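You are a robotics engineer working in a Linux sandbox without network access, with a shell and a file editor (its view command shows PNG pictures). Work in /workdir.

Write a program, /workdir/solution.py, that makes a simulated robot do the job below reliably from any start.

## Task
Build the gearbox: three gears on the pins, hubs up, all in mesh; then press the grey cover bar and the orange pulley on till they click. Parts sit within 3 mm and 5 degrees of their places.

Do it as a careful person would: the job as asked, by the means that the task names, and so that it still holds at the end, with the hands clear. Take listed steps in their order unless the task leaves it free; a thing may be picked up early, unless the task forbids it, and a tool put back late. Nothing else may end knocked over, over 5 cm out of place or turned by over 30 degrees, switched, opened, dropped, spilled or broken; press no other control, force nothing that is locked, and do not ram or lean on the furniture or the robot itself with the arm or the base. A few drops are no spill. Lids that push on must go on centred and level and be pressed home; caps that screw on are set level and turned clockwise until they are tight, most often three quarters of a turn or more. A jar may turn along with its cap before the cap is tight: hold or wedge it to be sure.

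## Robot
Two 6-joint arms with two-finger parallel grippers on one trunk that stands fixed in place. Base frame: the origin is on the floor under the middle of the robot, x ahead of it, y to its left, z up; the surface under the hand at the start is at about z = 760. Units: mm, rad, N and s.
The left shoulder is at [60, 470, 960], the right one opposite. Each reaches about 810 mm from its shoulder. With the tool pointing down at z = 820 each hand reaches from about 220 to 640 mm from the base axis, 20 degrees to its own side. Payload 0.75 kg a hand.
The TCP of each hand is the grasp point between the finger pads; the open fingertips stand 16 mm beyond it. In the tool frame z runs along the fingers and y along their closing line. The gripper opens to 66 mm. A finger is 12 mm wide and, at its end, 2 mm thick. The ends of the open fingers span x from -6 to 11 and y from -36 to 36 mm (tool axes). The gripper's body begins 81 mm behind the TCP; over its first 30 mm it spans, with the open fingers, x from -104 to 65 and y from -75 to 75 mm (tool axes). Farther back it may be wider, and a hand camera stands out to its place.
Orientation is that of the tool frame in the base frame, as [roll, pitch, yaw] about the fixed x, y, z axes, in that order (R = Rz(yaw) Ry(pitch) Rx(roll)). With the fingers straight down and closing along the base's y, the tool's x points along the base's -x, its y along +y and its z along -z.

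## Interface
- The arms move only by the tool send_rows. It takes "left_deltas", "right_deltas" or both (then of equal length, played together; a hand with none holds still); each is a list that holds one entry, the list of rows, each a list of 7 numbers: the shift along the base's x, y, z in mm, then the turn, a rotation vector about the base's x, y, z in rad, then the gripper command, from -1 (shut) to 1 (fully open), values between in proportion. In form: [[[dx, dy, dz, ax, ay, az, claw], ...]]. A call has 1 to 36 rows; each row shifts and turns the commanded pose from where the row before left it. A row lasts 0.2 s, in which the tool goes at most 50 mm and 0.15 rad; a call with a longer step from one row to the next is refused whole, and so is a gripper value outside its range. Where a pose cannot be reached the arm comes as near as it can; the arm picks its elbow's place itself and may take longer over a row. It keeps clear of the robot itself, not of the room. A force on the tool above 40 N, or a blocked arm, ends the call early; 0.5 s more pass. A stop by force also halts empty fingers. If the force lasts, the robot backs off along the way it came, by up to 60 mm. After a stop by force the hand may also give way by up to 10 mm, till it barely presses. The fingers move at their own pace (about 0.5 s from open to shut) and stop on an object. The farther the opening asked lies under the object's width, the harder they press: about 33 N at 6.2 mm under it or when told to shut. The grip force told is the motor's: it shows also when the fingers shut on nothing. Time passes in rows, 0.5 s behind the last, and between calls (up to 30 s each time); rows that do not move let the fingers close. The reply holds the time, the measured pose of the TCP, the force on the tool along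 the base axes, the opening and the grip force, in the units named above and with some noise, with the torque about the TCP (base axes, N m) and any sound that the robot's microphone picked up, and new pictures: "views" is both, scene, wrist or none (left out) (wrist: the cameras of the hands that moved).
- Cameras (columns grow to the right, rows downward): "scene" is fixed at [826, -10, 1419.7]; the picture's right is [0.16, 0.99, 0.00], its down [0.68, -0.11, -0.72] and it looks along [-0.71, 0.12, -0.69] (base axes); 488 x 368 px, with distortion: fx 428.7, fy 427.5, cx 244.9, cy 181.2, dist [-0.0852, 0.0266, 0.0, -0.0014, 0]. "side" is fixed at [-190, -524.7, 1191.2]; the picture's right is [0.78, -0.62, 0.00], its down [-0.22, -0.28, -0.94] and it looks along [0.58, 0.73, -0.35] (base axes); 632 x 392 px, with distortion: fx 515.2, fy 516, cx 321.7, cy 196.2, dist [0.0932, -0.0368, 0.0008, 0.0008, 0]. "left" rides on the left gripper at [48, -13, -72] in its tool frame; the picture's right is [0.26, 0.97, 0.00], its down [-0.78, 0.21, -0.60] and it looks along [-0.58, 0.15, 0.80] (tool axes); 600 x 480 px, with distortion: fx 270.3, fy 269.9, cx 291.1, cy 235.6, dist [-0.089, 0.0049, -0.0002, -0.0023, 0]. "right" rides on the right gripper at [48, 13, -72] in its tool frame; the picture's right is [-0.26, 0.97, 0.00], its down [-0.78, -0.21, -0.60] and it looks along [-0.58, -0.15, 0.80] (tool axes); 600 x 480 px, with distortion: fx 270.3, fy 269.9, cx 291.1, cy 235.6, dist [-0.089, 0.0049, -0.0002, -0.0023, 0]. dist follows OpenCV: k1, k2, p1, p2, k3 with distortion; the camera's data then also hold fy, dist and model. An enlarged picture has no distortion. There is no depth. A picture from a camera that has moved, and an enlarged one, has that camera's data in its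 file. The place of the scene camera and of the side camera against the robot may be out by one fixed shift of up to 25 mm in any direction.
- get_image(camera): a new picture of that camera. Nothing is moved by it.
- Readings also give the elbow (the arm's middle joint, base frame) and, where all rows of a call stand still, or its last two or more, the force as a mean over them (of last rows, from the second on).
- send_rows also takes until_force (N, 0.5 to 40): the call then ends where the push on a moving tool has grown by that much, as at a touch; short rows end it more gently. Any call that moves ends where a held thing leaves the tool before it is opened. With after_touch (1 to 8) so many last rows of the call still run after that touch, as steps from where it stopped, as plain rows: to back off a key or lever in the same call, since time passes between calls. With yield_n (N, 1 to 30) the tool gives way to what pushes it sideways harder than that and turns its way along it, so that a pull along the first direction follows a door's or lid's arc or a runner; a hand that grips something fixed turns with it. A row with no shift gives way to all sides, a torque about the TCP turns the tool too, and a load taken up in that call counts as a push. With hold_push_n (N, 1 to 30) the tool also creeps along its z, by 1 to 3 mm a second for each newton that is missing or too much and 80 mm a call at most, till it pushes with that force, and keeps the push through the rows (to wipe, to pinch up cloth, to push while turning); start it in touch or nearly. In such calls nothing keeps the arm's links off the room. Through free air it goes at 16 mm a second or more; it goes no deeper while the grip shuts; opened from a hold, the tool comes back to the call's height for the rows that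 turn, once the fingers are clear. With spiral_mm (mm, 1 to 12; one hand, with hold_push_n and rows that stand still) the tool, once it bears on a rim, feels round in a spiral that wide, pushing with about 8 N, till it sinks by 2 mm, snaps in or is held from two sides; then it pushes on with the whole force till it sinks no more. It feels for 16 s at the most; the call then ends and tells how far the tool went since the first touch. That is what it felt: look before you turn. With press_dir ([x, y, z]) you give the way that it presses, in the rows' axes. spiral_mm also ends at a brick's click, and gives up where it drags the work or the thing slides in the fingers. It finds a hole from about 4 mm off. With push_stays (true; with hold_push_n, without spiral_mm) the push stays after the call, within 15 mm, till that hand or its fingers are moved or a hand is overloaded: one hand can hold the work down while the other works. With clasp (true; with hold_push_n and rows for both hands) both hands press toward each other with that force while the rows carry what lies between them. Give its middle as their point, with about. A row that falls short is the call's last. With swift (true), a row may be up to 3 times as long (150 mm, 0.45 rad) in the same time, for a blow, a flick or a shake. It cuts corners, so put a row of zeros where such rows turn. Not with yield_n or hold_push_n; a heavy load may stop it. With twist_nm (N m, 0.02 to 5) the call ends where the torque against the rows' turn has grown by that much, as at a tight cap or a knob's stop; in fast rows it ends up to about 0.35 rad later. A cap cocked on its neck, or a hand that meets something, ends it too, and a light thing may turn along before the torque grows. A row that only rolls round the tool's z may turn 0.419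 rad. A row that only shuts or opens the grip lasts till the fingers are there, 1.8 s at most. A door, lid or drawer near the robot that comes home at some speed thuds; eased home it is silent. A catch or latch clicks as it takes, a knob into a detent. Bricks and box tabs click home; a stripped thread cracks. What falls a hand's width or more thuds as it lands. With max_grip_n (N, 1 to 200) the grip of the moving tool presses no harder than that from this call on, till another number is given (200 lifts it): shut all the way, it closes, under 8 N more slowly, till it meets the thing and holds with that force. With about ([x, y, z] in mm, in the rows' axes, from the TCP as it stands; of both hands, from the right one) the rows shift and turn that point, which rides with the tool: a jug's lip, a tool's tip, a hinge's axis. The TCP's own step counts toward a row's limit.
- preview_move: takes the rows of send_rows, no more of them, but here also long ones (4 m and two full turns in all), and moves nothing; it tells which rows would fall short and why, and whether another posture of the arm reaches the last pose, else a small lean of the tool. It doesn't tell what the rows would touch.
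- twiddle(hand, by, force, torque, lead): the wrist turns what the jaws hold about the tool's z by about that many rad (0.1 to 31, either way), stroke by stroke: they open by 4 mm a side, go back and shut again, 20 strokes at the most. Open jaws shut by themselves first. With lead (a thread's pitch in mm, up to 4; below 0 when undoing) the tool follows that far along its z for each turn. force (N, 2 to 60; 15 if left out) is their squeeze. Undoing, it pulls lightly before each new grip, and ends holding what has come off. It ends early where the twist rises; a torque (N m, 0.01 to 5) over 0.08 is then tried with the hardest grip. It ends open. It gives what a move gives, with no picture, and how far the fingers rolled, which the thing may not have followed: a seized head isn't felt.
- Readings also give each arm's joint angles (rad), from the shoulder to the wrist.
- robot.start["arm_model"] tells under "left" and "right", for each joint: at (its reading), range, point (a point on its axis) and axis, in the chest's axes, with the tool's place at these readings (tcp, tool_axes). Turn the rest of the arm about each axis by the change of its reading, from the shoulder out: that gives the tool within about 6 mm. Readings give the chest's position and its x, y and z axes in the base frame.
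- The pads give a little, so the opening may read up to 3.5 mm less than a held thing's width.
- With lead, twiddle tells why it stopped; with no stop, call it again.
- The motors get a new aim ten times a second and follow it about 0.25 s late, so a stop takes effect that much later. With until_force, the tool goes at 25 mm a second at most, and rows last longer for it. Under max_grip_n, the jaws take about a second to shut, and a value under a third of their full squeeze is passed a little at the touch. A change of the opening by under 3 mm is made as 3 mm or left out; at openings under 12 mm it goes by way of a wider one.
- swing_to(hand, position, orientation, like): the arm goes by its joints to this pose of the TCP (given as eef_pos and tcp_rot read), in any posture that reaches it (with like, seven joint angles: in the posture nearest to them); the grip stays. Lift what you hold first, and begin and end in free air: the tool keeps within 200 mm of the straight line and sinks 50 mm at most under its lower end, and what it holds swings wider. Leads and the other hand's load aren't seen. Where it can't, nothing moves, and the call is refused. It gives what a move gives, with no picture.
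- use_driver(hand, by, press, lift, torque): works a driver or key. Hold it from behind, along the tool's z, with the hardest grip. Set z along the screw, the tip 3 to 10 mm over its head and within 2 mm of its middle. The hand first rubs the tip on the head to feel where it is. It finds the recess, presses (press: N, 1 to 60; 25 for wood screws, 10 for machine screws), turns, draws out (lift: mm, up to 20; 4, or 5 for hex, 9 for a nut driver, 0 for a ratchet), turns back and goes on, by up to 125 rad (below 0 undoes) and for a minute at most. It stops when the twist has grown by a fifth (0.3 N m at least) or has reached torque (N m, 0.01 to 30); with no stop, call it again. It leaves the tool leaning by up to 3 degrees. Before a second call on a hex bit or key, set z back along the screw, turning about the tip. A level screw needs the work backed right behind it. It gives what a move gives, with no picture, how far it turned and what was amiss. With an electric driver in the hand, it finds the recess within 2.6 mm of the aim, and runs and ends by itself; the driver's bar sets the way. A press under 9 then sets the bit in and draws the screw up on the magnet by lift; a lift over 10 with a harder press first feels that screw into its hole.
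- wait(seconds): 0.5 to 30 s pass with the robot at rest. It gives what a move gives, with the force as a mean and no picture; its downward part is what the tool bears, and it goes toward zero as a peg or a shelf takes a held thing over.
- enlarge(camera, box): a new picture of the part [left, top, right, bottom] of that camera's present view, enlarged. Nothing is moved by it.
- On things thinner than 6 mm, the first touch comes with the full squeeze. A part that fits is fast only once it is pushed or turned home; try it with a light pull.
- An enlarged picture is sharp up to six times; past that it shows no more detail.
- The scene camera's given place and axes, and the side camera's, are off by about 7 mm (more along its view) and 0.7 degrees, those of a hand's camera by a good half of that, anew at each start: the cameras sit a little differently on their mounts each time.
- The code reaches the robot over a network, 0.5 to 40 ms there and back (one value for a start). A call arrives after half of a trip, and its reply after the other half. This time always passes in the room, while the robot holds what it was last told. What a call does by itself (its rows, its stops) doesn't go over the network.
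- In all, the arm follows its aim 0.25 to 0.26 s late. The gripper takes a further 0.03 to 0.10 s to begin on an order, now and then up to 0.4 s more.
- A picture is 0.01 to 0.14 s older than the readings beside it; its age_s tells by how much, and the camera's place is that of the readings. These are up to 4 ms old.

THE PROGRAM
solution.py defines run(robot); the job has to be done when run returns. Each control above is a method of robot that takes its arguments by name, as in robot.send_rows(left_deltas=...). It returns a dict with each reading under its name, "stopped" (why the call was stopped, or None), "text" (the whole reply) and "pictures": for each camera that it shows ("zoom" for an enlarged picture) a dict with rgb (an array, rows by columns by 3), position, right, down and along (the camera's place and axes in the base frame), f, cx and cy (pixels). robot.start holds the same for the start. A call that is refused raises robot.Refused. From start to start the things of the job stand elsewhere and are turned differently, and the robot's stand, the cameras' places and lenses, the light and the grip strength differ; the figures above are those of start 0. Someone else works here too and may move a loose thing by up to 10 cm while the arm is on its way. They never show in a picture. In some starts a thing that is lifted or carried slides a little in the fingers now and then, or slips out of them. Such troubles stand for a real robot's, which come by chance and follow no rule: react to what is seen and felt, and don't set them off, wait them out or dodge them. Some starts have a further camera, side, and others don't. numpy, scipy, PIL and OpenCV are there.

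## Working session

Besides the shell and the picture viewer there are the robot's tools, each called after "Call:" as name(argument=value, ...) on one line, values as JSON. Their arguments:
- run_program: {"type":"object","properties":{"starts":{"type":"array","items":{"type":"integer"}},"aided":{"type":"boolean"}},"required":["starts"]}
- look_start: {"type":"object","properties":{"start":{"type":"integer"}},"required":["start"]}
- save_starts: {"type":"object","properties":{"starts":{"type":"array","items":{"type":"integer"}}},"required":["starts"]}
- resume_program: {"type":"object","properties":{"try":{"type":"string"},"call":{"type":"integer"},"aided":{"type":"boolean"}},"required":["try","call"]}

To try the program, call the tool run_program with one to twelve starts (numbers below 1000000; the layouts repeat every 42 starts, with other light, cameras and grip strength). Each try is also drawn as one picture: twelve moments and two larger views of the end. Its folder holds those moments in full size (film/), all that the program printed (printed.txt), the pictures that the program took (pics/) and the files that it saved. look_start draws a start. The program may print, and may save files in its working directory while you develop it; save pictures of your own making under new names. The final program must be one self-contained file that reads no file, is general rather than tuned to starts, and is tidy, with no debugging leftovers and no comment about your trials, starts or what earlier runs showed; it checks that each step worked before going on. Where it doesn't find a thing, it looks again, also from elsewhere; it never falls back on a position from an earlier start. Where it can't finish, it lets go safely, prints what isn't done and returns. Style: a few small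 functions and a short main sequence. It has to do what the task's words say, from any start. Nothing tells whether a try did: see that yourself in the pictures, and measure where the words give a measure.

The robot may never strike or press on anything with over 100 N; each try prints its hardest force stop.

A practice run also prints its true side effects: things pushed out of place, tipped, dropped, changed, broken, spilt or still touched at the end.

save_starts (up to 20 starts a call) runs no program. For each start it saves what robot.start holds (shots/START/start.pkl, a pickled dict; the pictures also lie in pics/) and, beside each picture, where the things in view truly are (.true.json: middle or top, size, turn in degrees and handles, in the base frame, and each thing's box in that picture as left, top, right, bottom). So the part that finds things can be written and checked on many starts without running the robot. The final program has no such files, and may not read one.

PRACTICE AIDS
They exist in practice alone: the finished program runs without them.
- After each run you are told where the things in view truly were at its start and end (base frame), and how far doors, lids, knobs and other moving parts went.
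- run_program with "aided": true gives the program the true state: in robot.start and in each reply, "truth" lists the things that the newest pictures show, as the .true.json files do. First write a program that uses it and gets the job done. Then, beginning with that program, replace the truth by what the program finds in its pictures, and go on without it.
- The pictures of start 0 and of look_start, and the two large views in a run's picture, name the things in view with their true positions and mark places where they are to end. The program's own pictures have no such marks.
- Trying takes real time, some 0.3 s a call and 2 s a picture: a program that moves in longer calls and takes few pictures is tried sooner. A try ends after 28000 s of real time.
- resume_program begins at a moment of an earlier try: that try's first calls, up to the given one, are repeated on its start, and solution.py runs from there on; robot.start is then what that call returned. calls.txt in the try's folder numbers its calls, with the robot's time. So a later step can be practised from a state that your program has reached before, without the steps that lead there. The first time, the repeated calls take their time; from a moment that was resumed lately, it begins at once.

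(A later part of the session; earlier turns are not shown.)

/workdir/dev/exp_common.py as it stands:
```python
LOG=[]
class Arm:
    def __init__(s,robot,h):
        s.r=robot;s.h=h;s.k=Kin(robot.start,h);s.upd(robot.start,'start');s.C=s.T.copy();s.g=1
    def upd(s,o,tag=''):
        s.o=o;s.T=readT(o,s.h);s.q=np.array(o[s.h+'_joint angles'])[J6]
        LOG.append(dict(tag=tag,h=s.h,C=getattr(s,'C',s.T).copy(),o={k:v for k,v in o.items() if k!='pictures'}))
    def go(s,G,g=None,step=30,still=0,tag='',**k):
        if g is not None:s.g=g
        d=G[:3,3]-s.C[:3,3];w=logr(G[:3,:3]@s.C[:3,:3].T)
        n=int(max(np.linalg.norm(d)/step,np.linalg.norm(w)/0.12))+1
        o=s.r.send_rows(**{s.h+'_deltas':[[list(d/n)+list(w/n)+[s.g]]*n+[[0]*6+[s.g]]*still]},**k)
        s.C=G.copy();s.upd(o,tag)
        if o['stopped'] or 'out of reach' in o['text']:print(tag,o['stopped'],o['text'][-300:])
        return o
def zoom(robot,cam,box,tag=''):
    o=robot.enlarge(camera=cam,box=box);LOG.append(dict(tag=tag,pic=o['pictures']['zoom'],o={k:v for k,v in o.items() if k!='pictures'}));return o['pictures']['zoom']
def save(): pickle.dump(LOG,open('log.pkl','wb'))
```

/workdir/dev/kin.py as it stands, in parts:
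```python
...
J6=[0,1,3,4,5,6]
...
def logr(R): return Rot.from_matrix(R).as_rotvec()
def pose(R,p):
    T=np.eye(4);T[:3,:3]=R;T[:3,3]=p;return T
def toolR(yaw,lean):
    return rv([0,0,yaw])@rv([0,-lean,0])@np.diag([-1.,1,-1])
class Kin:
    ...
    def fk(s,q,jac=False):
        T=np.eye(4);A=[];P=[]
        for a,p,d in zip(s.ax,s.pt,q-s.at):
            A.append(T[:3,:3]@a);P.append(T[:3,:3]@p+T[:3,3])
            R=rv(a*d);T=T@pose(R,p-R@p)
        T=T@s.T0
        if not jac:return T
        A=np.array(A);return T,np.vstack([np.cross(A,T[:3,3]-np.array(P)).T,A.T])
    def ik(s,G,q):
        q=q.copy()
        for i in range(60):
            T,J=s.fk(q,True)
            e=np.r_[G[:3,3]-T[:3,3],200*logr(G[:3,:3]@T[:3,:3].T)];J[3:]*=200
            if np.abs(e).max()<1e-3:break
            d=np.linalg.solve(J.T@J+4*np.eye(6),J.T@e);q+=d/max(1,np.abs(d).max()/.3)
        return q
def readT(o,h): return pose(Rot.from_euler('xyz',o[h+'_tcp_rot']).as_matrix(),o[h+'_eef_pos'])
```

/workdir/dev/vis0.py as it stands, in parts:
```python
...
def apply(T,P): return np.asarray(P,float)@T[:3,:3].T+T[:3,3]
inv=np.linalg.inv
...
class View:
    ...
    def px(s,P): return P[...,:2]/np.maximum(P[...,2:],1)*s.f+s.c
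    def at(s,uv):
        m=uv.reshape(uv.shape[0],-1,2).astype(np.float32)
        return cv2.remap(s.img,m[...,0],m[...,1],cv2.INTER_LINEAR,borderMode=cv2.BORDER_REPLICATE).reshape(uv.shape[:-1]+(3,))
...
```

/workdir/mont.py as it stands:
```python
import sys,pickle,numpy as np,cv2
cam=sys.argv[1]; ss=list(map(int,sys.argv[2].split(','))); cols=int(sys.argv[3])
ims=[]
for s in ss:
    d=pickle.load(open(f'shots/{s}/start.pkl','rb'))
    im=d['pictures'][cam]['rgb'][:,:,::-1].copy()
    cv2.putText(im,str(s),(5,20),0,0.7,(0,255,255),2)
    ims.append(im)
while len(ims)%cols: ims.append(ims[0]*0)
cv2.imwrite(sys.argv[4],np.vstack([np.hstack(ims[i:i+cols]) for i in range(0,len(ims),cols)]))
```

```bash
cd /workdir; cat > dev/an4.py <<'E'
import sys;sys.path.insert(0,'dev')
from kin import *
np.set_printoptions(suppress=True,linewidth=220,precision=1)
L=pickle.load(open('runs/007_start0/log.pkl','rb'));st=pickle.load(open('shots/0/start.pkl','rb'))
k=Kin(st,'right');P0=np.array([400,-60,900])
for tag in ['hold','tiny0','tiny1','tiny2']:
    print(tag);print(np.array([readT(e['o'],'right')[:3,3]-P0 for e in L if e['tag']==tag]).T)
for e in L:
    o=e['o'];q=np.array(o['right_joint angles'])[J6];T=readT(o,'right');qc=k.ik(e['C'],q)
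    if e['tag'][:4] in('dith',):print(e['tag'],T[:3,3]-e['C'][:3,3],((qc-q)*1e3).round(0))
    if e['tag'][:4] in('pres',):print(e['tag'],e['C'][2,3],T[:3,3],((qc-q)*1e3).round(0),o['right_contact_force'],o['right_torque'],o.get('stopped'))
print(np.array([np.linalg.norm(readT(e['o'],'right')[:3,3]-e['tgt'][:3,3]) for e in L if e['tag']=='servo']).reshape(5,10))
print(o.keys());print(L[-2]['o']['text'][-700:])
E
python3 dev/an4.py
```

```text
hold
[[-1.  -0.9 -1.  -1.  -1.  -1.1 -1.1 -1.1 -1.1 -1.2 -1.3 -1.3 -1.3]
 [ 0.4  0.6  0.5  0.3  0.2  0.1  0.1  0.  -0.1 -0.9 -0.9 -1.1 -1.4]
 [ 6.1  5.8  5.6  5.6  5.4  5.2  4.6  4.4  4.3  3.8  3.3  2.8  2.3]]
tiny0
[[-1.3 -1.3 -1.2 -1.3  0.5  1.   1.4  1.7  2.2  3.9  5.3  6.9  6.9  6.9  6.9  7.1  7.2  7.   6.8  4.8  2.9  2.1  1.2  0.2]
 [-1.4 -1.4 -1.4 -1.7 -2.2 -2.3 -2.5 -3.1 -3.1 -2.5 -2.7 -2.5 -2.6 -2.7 -2.7 -2.5 -2.4 -1.7 -1.8 -0.3 -1.7 -2.7 -2.6 -2.6]
 [ 2.3  2.2  1.3  0.1  0.2 -0.4 -0.8 -0.5 -0.5 -1.3 -1.5 -1.8 -1.8 -1.8 -1.8 -1.7 -1.7 -1.6 -1.8 -2.  -4.9 -6.4 -6.9 -7.9]]
tiny1
[[-0.6 -1.2 -1.3 -1.7 -2.  -1.8 -1.3 -1.8 -0.8 -0.4 -0.7 -1.1 -1.1 -1.1 -0.9 -0.9 -1.  -1.3 -1.7 -1.7 -2.4 -3.4 -3.1 -3.3]
 [-2.  -1.3 -1.2 -1.5 -1.2 -0.6  0.2  2.3  3.7  4.7  5.2  5.9  6.   6.1  6.4  6.5  6.4  5.8  5.4  5.3  3.8  2.4  1.2  0.3]
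 [-7.9 -8.1 -7.9 -8.  -7.  -6.2 -5.2 -2.9 -0.9 -0.6 -0.8 -0.9 -0.8 -0.8 -0.8 -0.6 -0.7 -2.2 -3.  -3.  -5.1 -7.7 -8.2 -8.1]]
tiny2
[[-3.3 -2.9 -3.1 -3.1 -3.6 -3.9 -3.9 -4.3 -4.5 -4.7 -5.4 -5.2 -4.8 -4.3 -4.3 -4.  -2.9 -2.8 -2.5 -2.2 -1.9 -1.8 -1.8 -2.1]
 [ 0.2 -0.3 -0.7 -0.6 -1.2 -1.7 -2.2 -2.2 -2.7 -3.2 -4.  -3.9 -3.4 -2.9 -2.8 -2.5 -1.8 -1.7 -1.1 -0.8 -0.7 -0.7 -0.3 -0.8]
 [-8.1 -6.6 -6.1 -5.1 -5.2 -5.2 -5.2 -3.5 -2.5 -1.  -1.1 -0.7  0.2  0.7  0.8  1.   1.3  1.4  1.7  1.8  2.   1.5  1.1 -0.3]]
dither1 [-2.6 -3.4 -4.9] [  8.  -2. -10. -28.  -7.  25.]
dither1 [-3.8 -4.1 -9.1] [  8.  -9. -12. -30.  -9.  24.]
dither1 [-3.1 -0.8 -2.1] [  7.  -2.  -1. -33. -11.  25.]
dither1 [-4.2 -2.9 -4.9] [  3.  -1. -13. -23.  -5.  18.]
press0 791.0 [ 367.9 -209.4  798.9] [  5.  24. -10. -24.  -6.  20.] [0.6, 2.3, 2.8] [-0.08, 0.02, 0.01] None
press0 787.0 [ 367.8 -209.5  794.8] [  5.  25. -10. -26.  -9.  20.] [-1.0, 0.5, 2.1] [-0.07, 0.04, -0.04] None
press0 783.0 [ 367.8 -209.7  790.3] [  5.  22.  -9. -26. -10.  20.] [-1.0, 0.4, 2.7] [-0.09, 0.0, -0.03] None
press0 779.0 [ 368.2 -209.4  786.2] [  5.  23.  -8. -26.  -6.  20.] [-0.3, 0.4, 1.6] [-0.04, 0.03, -0.06] None
press0 775.0 [ 368.6 -209.3  782.4] [  5.  23.  -7. -26.  -6.  22.] [1.0, 1.2, 1.7] [-0.06, 0.05, -0.07] None
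press0 771.0 [ 368.6 -209.4  777.8] [  5.  21.  -9. -26.  -6.  22.] [0.5, 1.0, 2.1] [-0.08, 0.01, -0.06] None
press0 767.0 [ 368.7 -209.6  775.8] [  5.  26.  -8. -26. -11.  22.] [-0.6, -0.6, 9.2] [-0.17, 0.12, -0.01] None
press0 763.0 [ 368.8 -209.6  775.7] [  7.  35.  -8. -26. -19.  24.] [-4.1, -2.5, 17.7] [-0.26, 0.29, -0.07] None
press0 759.0 [ 368.9 -209.6  775.7] [  7.  45.  -8. -28. -29.  24.] [-6.1, -4.8, 25.9] [-0.31, 0.4, -0.03] None
press0 755.0 [ 369.1 -209.7  775.6] [  7.  55.  -8. -28. -39.  25.] [-10.6, -8.2, 33.6] [-0.41, 0.47, -0.05] None
press0.4 791.0 [ 370.6 -210.5  798.8] [  12.   23.   -4. -113.   -9.  121.] [2.4, 0.2, 3.1] [-0.07, 0.08, 0.05] None
press0.4 787.0 [ 369.6 -211.2  794.1] [  12.   24.   -9. -120.   -2.  129.] [0.6, -0.6, 1.8] [-0.01, 0.04, 0.06] None
press0.4 783.0 [ 369.2 -211.3  790.7] [  12.   26.  -10. -129.   -3.  140.] [1.7, 0.5, 2.9] [-0.06, 0.1, 0.01] None
press0.4 779.0 [ 369.1 -211.1  785.3] [  12.   22.  -10. -140.   -0.  153.] [2.2, 0.2, 1.7] [-0.1, 0.05, 0.02] None
press0.4 775.0 [ 368.8 -211.7  780.9] [  12.   23.  -10. -147.   -3.  157.] [0.0, -0.5, 2.1] [-0.08, 0.08, 0.0] None
press0.4 771.0 [ 368.5 -211.5  777. ] [  12.   23.  -10. -165.   -4.  178.] [0.1, -1.0, 3.1] [-0.05, 0.06, 0.02] None
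press0.4 767.0 [ 368.8 -211.5  776.7] [  12.   35.  -12. -175.  -10.  189.] [-5.1, -5.2, 15.8] [-0.29, 0.22, 0.0] None
press0.4 763.0 [ 369.1 -211.7  776.4] [  11.   48.  -16. -180.  -12.  191.] [-12.0, -9.7, 30.1] [-0.37, 0.44, 0.01] None
[[27.7 14.2  3.   2.1  1.   0.5  0.7  3.4  2.9  2.7]
 [ 6.5  5.   1.3  1.5  0.9  3.4  2.5  1.1  1.   1.1]
 [ 6.3  3.2  1.9  0.7  1.2  1.3  1.2  1.5  0.6  2.2]
 [ 1.   3.1  2.7  4.3  4.   4.8  3.2  3.3  0.6  0.4]
 [ 4.9  4.5  2.5  3.4  2.6  0.5  3.1  1.2  0.9  1.7]]
dict_keys(['stopped', 'text', 't', 'left_eef_pos', 'left_tcp_rot', 'left_contact_force', 'left_torque', 'left_width', 'left_gripper_force', 'left_joint angles', 'left_elbow', 'right_eef_pos', 'right_tcp_rot', 'right_contact_force', 'right_torque', 'right_width', 'right_gripper_force', 'right_joint angles', 'right_elbow', "right joints allow a turn about the tool's z of", 'chest position', 'chest axes', 'truth'])
0.09]
left_torque: [-0.01, 0.01, 0.0]
left_width: 65.9
left_gripper_force: 0.1
left_joint angles: [0.684, 0.038, 0.0, 1.497, -0.003, 1.627, 0.682]
left_elbow: [114.9, 425.1, 1258.2]
right_eef_pos: [369.1, -211.7, 776.4]
right_tcp_rot: [3.126, 0.41, -2.542]
right_contact_force: [-12.0, -9.7, 30.1]
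right_mean force: [-11.73, -10.05, 28.73]
right_torque: [-0.37, 0.44, 0.01]
right_width: 0.0
right_gripper_force: 23.0
right_joint angles: [0.71, 0.382, 0.0, 2.211, -0.194, 0.141, 0.291]
right_elbow: [187.0, -360.9, 1216.0]
right joints allow a turn about the tool's z of: [2.793, -3.491]
chest position: [-0.7, -0.2, 960.0]
chest axes: [[1.0, 0.0, 0.0007], [0.0, 1.0, 0.0001], [-0.0007, -0.0001, 1.0]]
```

```bash
cd /workdir; cat dev/kin.py dev/exp_common.py > solution.py; cat >> solution.py <<'E'
def path(A,Gs,tag,**k):
    C=A.C;rows=[]
    for G in Gs:
        rows.append(list(G[:3,3]-C[:3,3])+list(logr(G[:3,:3]@C[:3,:3].T))+[-1]);C=G
    o=A.r.send_rows(right_deltas=[rows],**k);A.C=C;A.upd(o,tag)
def up(T,z):
    G=T.copy();G[2,3]+=z;return G
def run(robot):
    h='right';A=Arm(robot,h);rng=np.random.default_rng(0)
    P0=pose(toolR(0.8,0.3),[420,-60,880])
    A.go(P0,g=-1,tag='hold')
    for name,H,n,side in(('fast',20,2,1),('mid',20,6,1),('slow',20,20,1),('noside',20,6,0),('short',10,4,1)):
        for t in range(8):
            P=P0.copy();P[:2,3]+=rng.normal(0,1,2)
            q=A.k.ik(up(P,H),A.q);S=A.k.fk(q+side*np.array([.025,0,0,.03,0,.04]))
            path(A,[up(P,H/2),up(P,H),S,S,up(P,H),up(P,H)]+[up(P,H*(1-(i+1)/n)) for i in range(n)],name)
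            if name=='mid':
                for i in range(3):path(A,[up(A.C,-2)],f'on{i}')
    save()
E
cat > dev/an5.py <<'E'
import sys;sys.path.insert(0,'dev')
from kin import *
np.set_printoptions(suppress=True,linewidth=220,precision=1)
L=pickle.load(open(sys.argv[1]+'/log.pkl','rb'));st=pickle.load(open('shots/0/start.pkl','rb'))
k=Kin(st,'right')
for tag in dict.fromkeys(e['tag'] for e in L):
    E=[e for e in L if e['tag']==tag]
    if len(E)<3:continue
    d=np.array([readT(e['o'],'right')[:3,3]-e['C'][:3,3] for e in E]);q=np.array([np.array(e['o']['right_joint angles'])[J6] for e in E])
    lag=np.array([k.ik(e['C'],x)-x for e,x in zip(E,q)])*1e3
    print(tag,'mean',d.mean(0),'std',d.std(0).round(2).tolist(),'lag',lag.mean(0),lag.std(0));print(d.T[:2])
E
```

```text
(no output)
```

Call:
run_program(starts=[0], aided=true)

```text
start 0: the program ran to its end; ended at 151 s after 65 calls; force stops 0; side effects: none; picture: runs/008_start0/film.png
truly, at the start (base frame, mm): gearbox base middle [349.0, 6.0, 794.0], turned -108.0 degrees; white gear middle [283.0, -140.0, 768.0], turned 37.0 degrees; red gear middle [411.0, 170.0, 768.0], turned 39.0 degrees; blue gear middle [408.0, 276.0, 776.0], turned 179.0 degrees; cover bar middle [255.0, 77.0, 764.0], turned -92.0 degrees; pulley middle [433.0, -122.0, 766.0], turned 89.0 degrees; green practice board middle [495.0, 15.0, 774.0], turned -90.0 degrees; steel board holder middle [495.0, 15.0, 767.0], turned -90.0 degrees; soldering iron middle [561.0, -105.0, 799.0], turned -90.0 degrees; soldering iron rest middle [560.0, -90.0, 783.0], turned -90.0 degrees; tester contact spring middle [521.0, 232.0, 785.0], slid to -0.0 (shut 0.0, open 2.0); first bay contact spring middle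 [576.0, 80.0, 791.0], slid to -0.0 (shut 0.0, open 2.0); test button middle [526.0, 188.0, 780.0], slid to -0.0 (shut 0.0, open 2.0); yellow battery tester middle [545.0, 205.0, 774.0], turned -94.0 degrees; white battery charger middle [620.0, 65.0, 777.0], turned -88.0 degrees; yellow bell button middle [552.0, 373.0, 779.0], slid to -0.0 (shut 0.0, open 2.0)
truly, at the end (base frame, mm): gearbox base middle [349.0, 6.0, 794.0], turned -108.0 degrees; white gear middle [283.0, -140.0, 768.0], turned 37.0 degrees; red gear middle [411.0, 170.0, 768.0], turned 39.0 degrees; blue gear middle [408.0, 276.0, 776.0], turned 179.0 degrees; cover bar middle [255.0, 77.0, 764.0], turned -92.0 degrees; pulley middle [433.0, -122.0, 766.0], turned 89.0 degrees; green practice board middle [495.0, 15.0, 774.0], turned -90.0 degrees; steel board holder middle [495.0, 15.0, 767.0], turned -90.0 degrees; soldering iron middle [561.0, -105.0, 799.0], turned -90.0 degrees; soldering iron rest middle [560.0, -90.0, 783.0], turned -90.0 degrees; first bay contact spring middle [576.0, 80.0, 791.0], slid to -0.0 (shut 0.0, open 2.0); white battery charger middle [620.0, 65.0, 777.0], turned -88.0 degrees; test button middle [526.0, 188.0, 780.0], slid to -0.0 (shut 0.0, open 2.0); yellow battery tester middle [545.0, 205.0, 774.0], turned -94.0 degrees; tester contact spring middle [521.0, 232.0, 785.0], slid to -0.0 (shut 0.0, open 2.0); spray head middle [745.0, -45.0, 883.0], slid to -0.0 (shut 0.0, open 5.0)
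truly, parts that move: tester contact spring slides from 0 (shut) to 2 (open) mm: -0 at the start, -0 to -0 on the way, -0 at the end; first bay contact spring slides from 0 (shut) to 2 (open) mm: -0 at the start, -0 to -0 on the way, -0 at the end; test button slides from 0 (shut) to 2 (open) mm: -0 at the start, -0 to -0 on the way, -0 at the end; yellow bell button slides from 0 (shut) to 2 (open) mm: -0 at the start, -0 to -0 on the way, -0 at the end; spray head slides from 0 (shut) to 5 (open) mm: -0 at the start, -0 to -0 on the way, -0 at the end
```

```bash
cd /workdir; python3 dev/an5.py $(ls -d runs/*_start0 | tail -1)
```

```text
fast mean [-1.6  0.3  4.6] std [0.57, 1.06, 1.33] lag [  6.6   8.4   2.  -30.9 -10.7  23.3] [1.8 1.7 6.6 1.2 6.6 2.4]
[[-0.9 -1.2 -2.4 -1.1 -2.  -1.1 -2.5 -1.6]
 [-0.4 -1.1  0.2  2.   0.7  1.1  1.1 -1.3]]
mid mean [-1.5  0.2  6.1] std [0.74, 0.75, 1.15] lag [  6.   10.9   3.3 -30.  -13.7  22.7] [2.  2.5 4.2 1.7 4.1 3.1]
[[-2.3 -1.9 -2.5 -0.7 -1.7 -0.7 -0.3 -1.7]
 [ 0.   1.3  1.2 -0.9  0.7 -0.4 -0.5  0.1]]
on0 mean [-1.6  0.   6.5] std [0.82, 0.82, 0.74] lag [  6.2  12.    1.9 -29.8 -13.5  22.9] [2.  1.8 3.3 1.7 3.5 3.1]
[[-2.2 -2.4 -2.8 -0.9 -1.3 -0.8 -0.3 -2. ]
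 [ 0.4  0.8  0.9 -1.3  1.  -0.6 -0.9 -0.2]]
on1 mean [-1.5  0.   6.2] std [0.65, 0.91, 0.87] lag [  6.5  11.8   2.4 -29.9 -14.2  23.1] [1.7 2.8 3.5 1.7 2.5 3.2]
[[-1.9 -2.2 -2.5 -1.1 -1.  -1.3 -0.3 -1.6]
 [ 0.1  0.9  0.9 -1.   1.3 -1.1 -1.1  0.1]]
on2 mean [-1.3  0.   6.8] std [0.83, 0.77, 0.77] lag [  6.5  12.3   2.9 -30.  -14.4  23.3] [1.7 1.8 3.2 1.7 3.4 3.2]
[[-1.6 -2.8 -2.  -0.6 -0.9 -1.   0.1 -1.7]
 [ 0.6 -0.1  0.9 -0.8  1.2 -1.  -0.7  0. ]]
slow mean [-0.9 -0.5  6.1] std [0.39, 0.75, 1.22] lag [  7.8  10.    4.8 -30.1 -16.4  22.6] [1.7 2.4 2.2 2.4 2.2 2.5]
[[-0.7 -0.3 -1.1 -1.6 -1.2 -0.4 -1.  -1. ]
 [-1.4 -0.6 -1.7  0.6 -0.2 -0.7 -0.1  0.3]]
noside mean [-0.8 -0.4  7.2] std [0.71, 0.68, 1.32] lag [  8.4  11.3   6.3 -32.  -19.4  23.1] [1.9 2.7 2.3 1.3 1.6 1.9]
[[-1.9 -1.1 -0.3  0.2 -0.1 -0.7 -1.  -1.8]
 [ 0.1  0.5 -1.1 -1.5  0.2 -1.1 -0.4 -0.1]]
short mean [-1.7 -0.2  6.4] std [1.11, 0.75, 1.44] lag [  6.4  10.4   6.4 -30.1 -20.8  22.8] [2.3 2.6 1.7 2.7 2.8 2.8]
[[ 0.9 -0.9 -2.5 -2.5 -2.6 -2.2 -1.5 -2.1]
 [-1.9 -0.2  0.  -0.2  0.6  0.6  0.2 -0.3]]
```

```bash
cd /workdir; cat > dev/reach.py <<'E'
import json,glob,numpy as np
def truth(s):
    T={}
    for f in glob.glob(f'shots/{s}/pics/*.true.json'):
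        for t in json.load(open(f))['things']:T[t['name']]=t
    return T
def need(p,sg,lim=578,dirn=None):
    S=np.array([60,470*sg,960]);d=(p-S)[:2];d=d/np.linalg.norm(d)
    if dirn is not None:d=dirn*np.sign(dirn@d)
    for l in range(0,61):
        a=np.radians(l);w=p+216*np.r_[-d*np.sin(a),np.cos(a)]
        if np.linalg.norm(w-S)<lim:return l
    return 99
if __name__=='__main__':
  for s in range(40):
    T=truth(s);b=np.array(T['gearbox base']['centre']);a=np.radians(T['gearbox base']['yaw']);u=np.array([np.cos(a),np.sin(a),0]);out=[]
    for n,x,z in[('white gear',-28,75),('red gear',1,75),('blue gear',34,78),('cover bar',0,75),('pulley',34,88)]:
        p=b*[1,1,0]+u*x+[0,0,760+z];c=np.array(T[n]['centre'])+[0,0,5]
        dn=u[:2] if n=='cover bar' else None
        out.append(n[0]+' '+' '.join(f"{'L' if sg>0 else 'R'}{need(c,sg):2d}/{need(p,sg,dirn=dn):2d}" for sg in(1,-1)))
    print(f'{s:2d}',' | '.join(out), 'dyaw',int((T['cover bar']['yaw']-T['gearbox base']['yaw']+180)%360-180))
E
python3 dev/reach.py
```

```text
 0 w L20/ 0 R 0/ 4 | r L 0/ 0 R46/ 0 | b L 0/ 0 R99/ 0 | c L 0/ 0 R 1/ 0 | p L35/ 1 R 0/ 0 dyaw 16
 1 w L 0/ 0 R99/38 | r L 0/ 0 R22/31 | b L 0/ 0 R 0/24 | c L29/ 0 R 0/45 | p L26/ 0 R15/25 dyaw -68
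 2 w L38/ 0 R 0/ 5 | r L 0/ 5 R41/ 0 | b L 0/12 R27/ 0 | c L 3/ 5 R 0/ 0 | p L55/13 R 0/ 0 dyaw 161
 3 w L44/ 0 R 2/10 | r L21/ 0 R 0/ 2 | b L 0/ 0 R48/ 0 | c L 0/ 0 R99/ 3 | p L 7/ 0 R21/ 0 dyaw 33
 4 w L99/ 0 R 0/ 0 | r L 0/ 5 R60/ 0 | b L52/12 R 0/ 0 | c L11/ 5 R 0/ 0 | p L 0/13 R19/ 0 dyaw 2
 5 w L99/ 1 R 0/ 0 | r L 0/ 7 R20/ 0 | b L 0/15 R32/ 0 | c L 0/ 8 R 0/ 0 | p L48/15 R 0/ 0 dyaw -13
 6 w L14/ 0 R 0/14 | r L42/ 0 R 0/ 9 | b L 0/ 0 R55/ 4 | c L 0/ 0 R 0/15 | p L99/ 0 R 0/ 5 dyaw 150
 7 w L99/ 5 R 0/ 0 | r L 0/11 R39/ 0 | b L 0/18 R99/ 0 | c L 0/13 R 0/ 0 | p L42/19 R 0/ 0 dyaw -164
 8 w L34/ 0 R 0/23 | r L99/ 0 R 0/19 | b L 0/ 0 R39/15 | c L 0/ 0 R 0/43 | p L27/ 0 R 0/15 dyaw -110
 9 w L51/ 9 R 0/21 | r L 0/16 R32/17 | b L99/24 R 0/12 | c L 9/17 R 0/36 | p L99/24 R 0/13 dyaw -26
10 w L 0/29 R 0/ 4 | r L 0/36 R99/ 0 | b L 0/45 R99/ 0 | c L 0/48 R19/ 0 | p L 0/45 R38/ 0 dyaw -5
11 w L45/ 0 R 0/ 0 | r L 0/ 0 R43/ 0 | b L 0/ 8 R41/ 0 | c L 0/ 0 R 0/ 0 | p L 0/ 8 R25/ 0 dyaw 6
12 w L99/14 R 0/19 | r L 0/19 R35/12 | b L 0/25 R99/ 5 | c L11/32 R 0/15 | p L99/26 R 0/ 6 dyaw 0
13 w L22/ 0 R 0/ 3 | r L 0/ 0 R99/ 0 | b L 0/ 4 R44/ 0 | c L 0/ 0 R 0/ 0 | p L40/ 4 R 0/ 0 dyaw -175
14 w L99/16 R 0/ 8 | r L 0/12 R38/15 | b L 0/ 7 R99/23 | c L 6/22 R 0/17 | p L57/ 8 R 4/24 dyaw -158
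15 w L 0/ 5 R13/ 0 | r L 0/11 R43/ 0 | b L 0/19 R53/ 0 | c L 1/13 R 0/ 0 | p L99/19 R 0/ 0 dyaw 14
16 w L36/ 0 R 0/ 6 | r L 0/ 3 R35/ 0 | b L 0/10 R47/ 0 | c L 0/ 3 R 1/ 0 | p L46/10 R 0/ 0 dyaw 4
17 w L 0/21 R15/ 1 | r L 0/27 R99/ 0 | b L 1/34 R26/ 0 | c L 7/40 R 0/ 0 | p L17/35 R36/ 0 dyaw 20
18 w L 6/ 0 R18/ 8 | r L24/ 0 R 0/ 2 | b L 0/ 6 R40/ 0 | c L 0/ 0 R 0/ 2 | p L56/ 7 R 0/ 0 dyaw 0
19 w L53/ 2 R 0/22 | r L 0/ 7 R42/15 | b L 0/12 R99/ 7 | c L 0/10 R 0/17 | p L57/13 R 0/ 8 dyaw 21
20 w L59/31 R 0/ 0 | r L 6/24 R19/ 0 | b L 0/17 R20/ 0 | c L 0/30 R99/ 0 | p L99/17 R 0/ 0 dyaw -133
21 w L99/10 R 0/16 | r L 0/17 R99/10 | b L 0/24 R27/ 4 | c L25/21 R 0/15 | p L99/24 R 1/ 5 dyaw 16
22 w L48/ 2 R13/24 | r L 0/ 8 R55/18 | b L 0/15 R99/12 | c L10/ 9 R 0/26 | p L 9/15 R46/13 dyaw 4
23 w L99/16 R 0/15 | r L 0/22 R99/ 9 | b L 0/29 R20/ 2 | c L 0/32 R 0/12 | p L99/29 R 0/ 3 dyaw 8
24 w L99/30 R 0/ 7 | r L 0/22 R38/ 9 | b L 0/13 R99/12 | c L 1/22 R 0/38 | p L99/14 R 0/13 dyaw 154
25 w L36/ 0 R 0/12 | r L 0/ 0 R99/ 6 | b L 0/ 2 R99/ 0 | c L49/ 0 R 0/ 8 | p L 4/ 2 R22/ 0 dyaw 108
26 w L20/11 R 0/11 | r L 0/17 R49/ 5 | b L 0/25 R27/ 0 | c L 0/22 R99/ 7 | p L99/25 R 0/ 0 dyaw -121
27 w L 9/ 0 R 0/43 | r L35/ 0 R 0/51 | b L14/ 0 R 5/99 | c L 0/ 0 R 0/99 | p L43/ 0 R 1/99 dyaw -175
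28 w L 0/35 R30/ 0 | r L 0/41 R99/ 0 | b L19/49 R24/ 0 | c L 0/99 R41/ 0 | p L 7/49 R10/ 0 dyaw 107
29 w L55/13 R 0/21 | r L 0/18 R99/15 | b L 0/24 R99/ 8 | c L 0/26 R20/20 | p L99/25 R 0/ 9 dyaw -13
30 w L27/ 3 R 0/28 | r L99/ 0 R 0/35 | b L 0/ 0 R99/44 | c L 0/ 0 R27/44 | p L 4/ 0 R 0/44 dyaw 12
31 w L44/21 R 0/17 | r L 0/15 R38/22 | b L 0/ 9 R99/29 | c L19/21 R 0/32 | p L99/ 9 R 4/29 dyaw 155
32 w L40/ 0 R 0/ 3 | r L 0/ 0 R55/ 0 | b L 0/ 0 R21/ 0 | c L 0/ 0 R 0/ 0 | p L 5/ 1 R 4/ 0 dyaw 2
33 w L99/ 8 R 0/25 | r L38/11 R 0/18 | b L 0/16 R99/10 | c L 0/24 R 0/20 | p L 0/16 R56/10 dyaw 23
34 w L99/ 6 R 0/ 0 | r L 0/12 R17/ 0 | b L 0/20 R41/ 0 | c L 5/14 R 0/ 0 | p L 0/20 R 0/ 0 dyaw 7
35 w L99/ 2 R 0/ 0 | r L 0/ 9 R15/ 0 | b L 0/17 R32/ 0 | c L 0/10 R 0/ 0 | p L50/18 R 0/ 0 dyaw -9
36 w L99/27 R 0/ 0 | r L 0/19 R14/ 0 | b L 0/11 R41/ 0 | c L 0/21 R 0/ 0 | p L15/12 R 0/ 0 dyaw 172
37 w L99/41 R 8/ 0 | r L 0/34 R99/ 0 | b L 0/26 R31/ 0 | c L 7/45 R 0/ 0 | p L99/26 R 0/ 0 dyaw 177
38 w L 6/ 0 R 4/ 0 | r L 0/ 2 R25/ 0 | b L 0/10 R56/ 0 | c L 0/ 2 R 0/ 0 | p L45/11 R 0/ 0 dyaw -2
39 w L41/ 6 R 0/ 0 | r L 0/14 R15/ 0 | b L 0/23 R29/ 0 | c L 0/14 R50/ 0 | p L99/23 R 0/ 0 dyaw 61
```

```bash
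cd /workdir; cat > dev/col.py <<'E'
import sys;sys.path.insert(0,'dev')
from vis0 import *
import pickle
np.set_printoptions(suppress=True,linewidth=220,precision=2)
def feat(c):
    l=np.log(np.asarray(c,float)+15);return np.stack([l.mean(-1),l[...,0]-l[...,1],l[...,1]-l[...,2]],-1)
S={}
for s in range(40):
    st=pickle.load(open(f'shots/{s}/start.pkl','rb'))
    for cam,p in st['pictures'].items():
        v=View(p);X,Y=np.meshgrid(np.arange(240,540,4.),np.arange(-330,330,4.));P=apply(inv(v.T),np.stack([X,Y,0*X+760],-1));uv=v.px(P)
        ok=(uv>0).all(-1)&(uv<v.size-1).all(-1);c=v.at(uv)[ok];f=feat(c);w=(f[:,1]>.03)&(f[:,2]>0)&(f[:,0]>np.percentile(f[:,0],90)-.7);tb=np.median(f[w],0)
        S.setdefault('table',[]).append(tb);S.setdefault('tablespread',[]).append(f[w].std(0))
        for t in json.load(open(f'shots/{s}/pics/000_{cam}.true.json'))['things']:
            if t['name'] in('gearbox base','white gear','red gear','blue gear','cover bar','pulley'):
                l,tp,r,b=t['box']
                if l<2 or tp<2 or r>v.size[0]-2 or b>v.size[1]-2:continue
                cx,cy,hw,hh=(l+r)/2,(tp+b)/2,(r-l)*.25,(b-tp)*.25
                if t['name']=='cover bar':hw=hh=1.2
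                if t['name']=='gearbox base':cy+=hh*.4
                c=np.median(p['rgb'][int(cy-hh):int(cy+hh)+1,int(cx-hw):int(cx+hw)+1].reshape(-1,3),0)
                if t['name']!='gearbox base' and feat(c)[0]-tb[0]<-.8 and abs(feat(c)[1])<.2:continue
                S.setdefault(t['name'],[]).append(feat(c)-tb)
for k,v in S.items():
    v=np.array(v);print(k,len(v),*[np.percentile(v[:,i],[2,10,50,90,98]) for i in range(3)])
E
python3 dev/col.py; python3 mont.py left 7,12,17,20,23,26,28,31,36 3 v/m2.png; python3 -c "
import cv2;i=cv2.imread('v/m2.png');cv2.imwrite('v/m2.png',cv2.resize(i,None,fx=.8,fy=.8,interpolation=cv2.INTER_AREA))"
```

```text
Traceback (most recent call last):
  File "/workdir/dev/col.py", line 16, in <module>
    l,tp,r,b=t['box']
             ~^^^^^^^
KeyError: 'box'
```

View /workdir/v/m2.png

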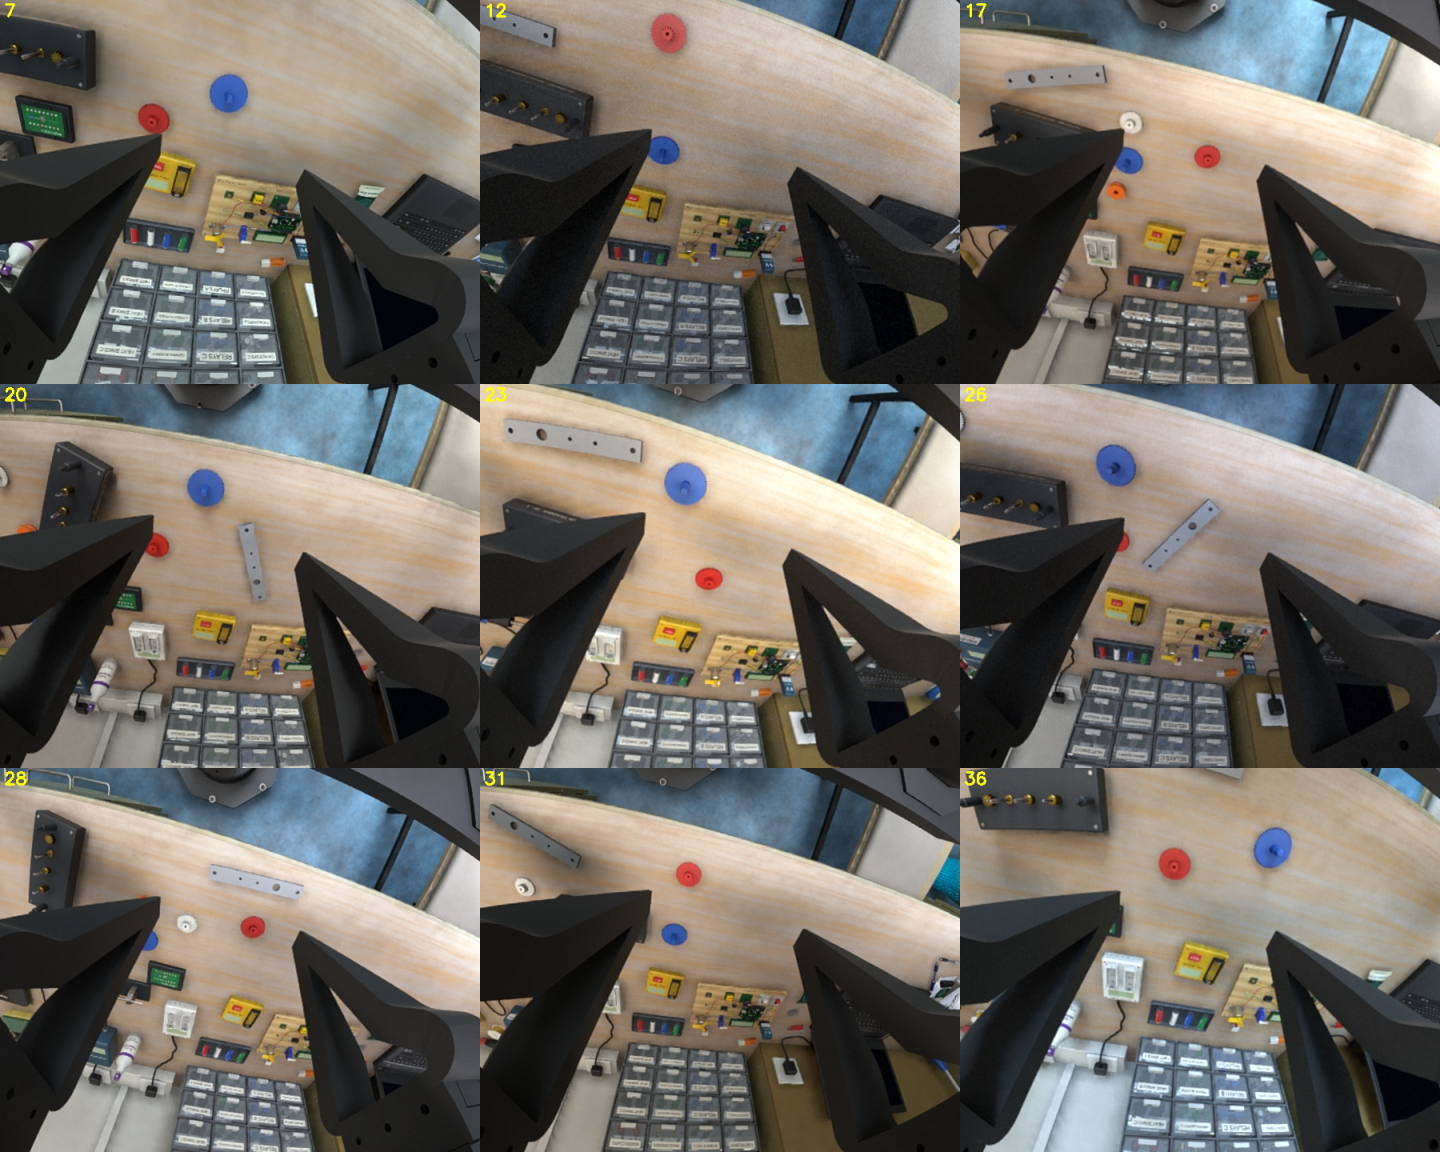

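```bash
cd /workdir; ls; ls dev runs; cat dev/kin.py; cat dev/exp_common.py
```

```text
dev
m.py
mont.py
pics
runs
shots
solution.py
start0
tab.py
v
dev:
an1.py
an2.py
an3.py
an4.py
an5.py
ba0.py
cal_base.py
cal_fing.py
cal_gear.py
cal_rest.py
col.py
exp_common.py
kin.py
reach.py
unwrap.py
vis0.py

runs:
003_start3
004_start0
005_start0
006_start0
007_start0
008_start0
import numpy as np, pickle, cv2
from scipy.spatial.transform import Rotation as Rot
J6=[0,1,3,4,5,6]
def rv(w): return cv2.Rodrigues(np.asarray(w,float))[0]
def logr(R): return Rot.from_matrix(R).as_rotvec()
def pose(R,p):
    T=np.eye(4);T[:3,:3]=R;T[:3,3]=p;return T
def toolR(yaw,lean):
    return rv([0,0,yaw])@rv([0,-lean,0])@np.diag([-1.,1,-1])
class Kin:
    def __init__(s,st,h):
        m=st['arm_model'][h];c=np.array([0,0,960.])
        s.at=np.array(m['at'])[J6];s.pt=np.array(m['point'])[J6]+c;s.ax=np.array(m['axis'])[J6]
        s.ax/=np.linalg.norm(s.ax,axis=1)[:,None]
        s.rng=np.array(m['range'])[J6]
        s.T0=pose(Rot.from_matrix(np.array(m['tool_axes']).T).as_matrix(),np.array(m['tcp'])+c)
    def fk(s,q,jac=False):
        T=np.eye(4);A=[];P=[]
        for a,p,d in zip(s.ax,s.pt,q-s.at):
            A.append(T[:3,:3]@a);P.append(T[:3,:3]@p+T[:3,3])
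            R=rv(a*d);T=T@pose(R,p-R@p)
        T=T@s.T0
        if not jac:return T
        A=np.array(A);return T,np.vstack([np.cross(A,T[:3,3]-np.array(P)).T,A.T])
    def ik(s,G,q):
        q=q.copy()
        for i in range(60):
            T,J=s.fk(q,True)
            e=np.r_[G[:3,3]-T[:3,3],200*logr(G[:3,:3]@T[:3,:3].T)];J[3:]*=200
            if np.abs(e).max()<1e-3:break
            d=np.linalg.solve(J.T@J+4*np.eye(6),J.T@e);q+=d/max(1,np.abs(d).max()/.3)
        return q
def readT(o,h): return pose(Rot.from_euler('xyz',o[h+'_tcp_rot']).as_matrix(),o[h+'_eef_pos'])
LOG=[]
class Arm:
    def __init__(s,robot,h):
        s.r=robot;s.h=h;s.k=Kin(robot.start,h);s.upd(robot.start,'start');s.C=s.T.copy();s.g=1
    def upd(s,o,tag=''):
        s.o=o;s.T=readT(o,s.h);s.q=np.array(o[s.h+'_joint angles'])[J6]
        LOG.append(dict(tag=tag,h=s.h,C=getattr(s,'C',s.T).copy(),o={k:v for k,v in o.items() if k!='pictures'}))
    def go(s,G,g=None,step=30,still=0,tag='',**k):
        if g is not None:s.g=g
        d=G[:3,3]-s.C[:3,3];w=logr(G[:3,:3]@s.C[:3,:3].T)
        n=int(max(np.linalg.norm(d)/step,np.linalg.norm(w)/0.12))+1
        o=s.r.send_rows(**{s.h+'_deltas':[[list(d/n)+list(w/n)+[s.g]]*n+[[0]*6+[s.g]]*still]},**k)
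        s.C=G.copy();s.upd(o,tag)
        if o['stopped'] or 'out of reach' in o['text']:print(tag,o['stopped'],o['text'][-300:])
        return o
def zoom(robot,cam,box,tag=''):
    o=robot.enlarge(camera=cam,box=box);LOG.append(dict(tag=tag,pic=o['pictures']['zoom'],o={k:v for k,v in o.items() if k!='pictures'}));return o['pictures']['zoom']
def save(): pickle.dump(LOG,open('log.pkl','wb'))
```

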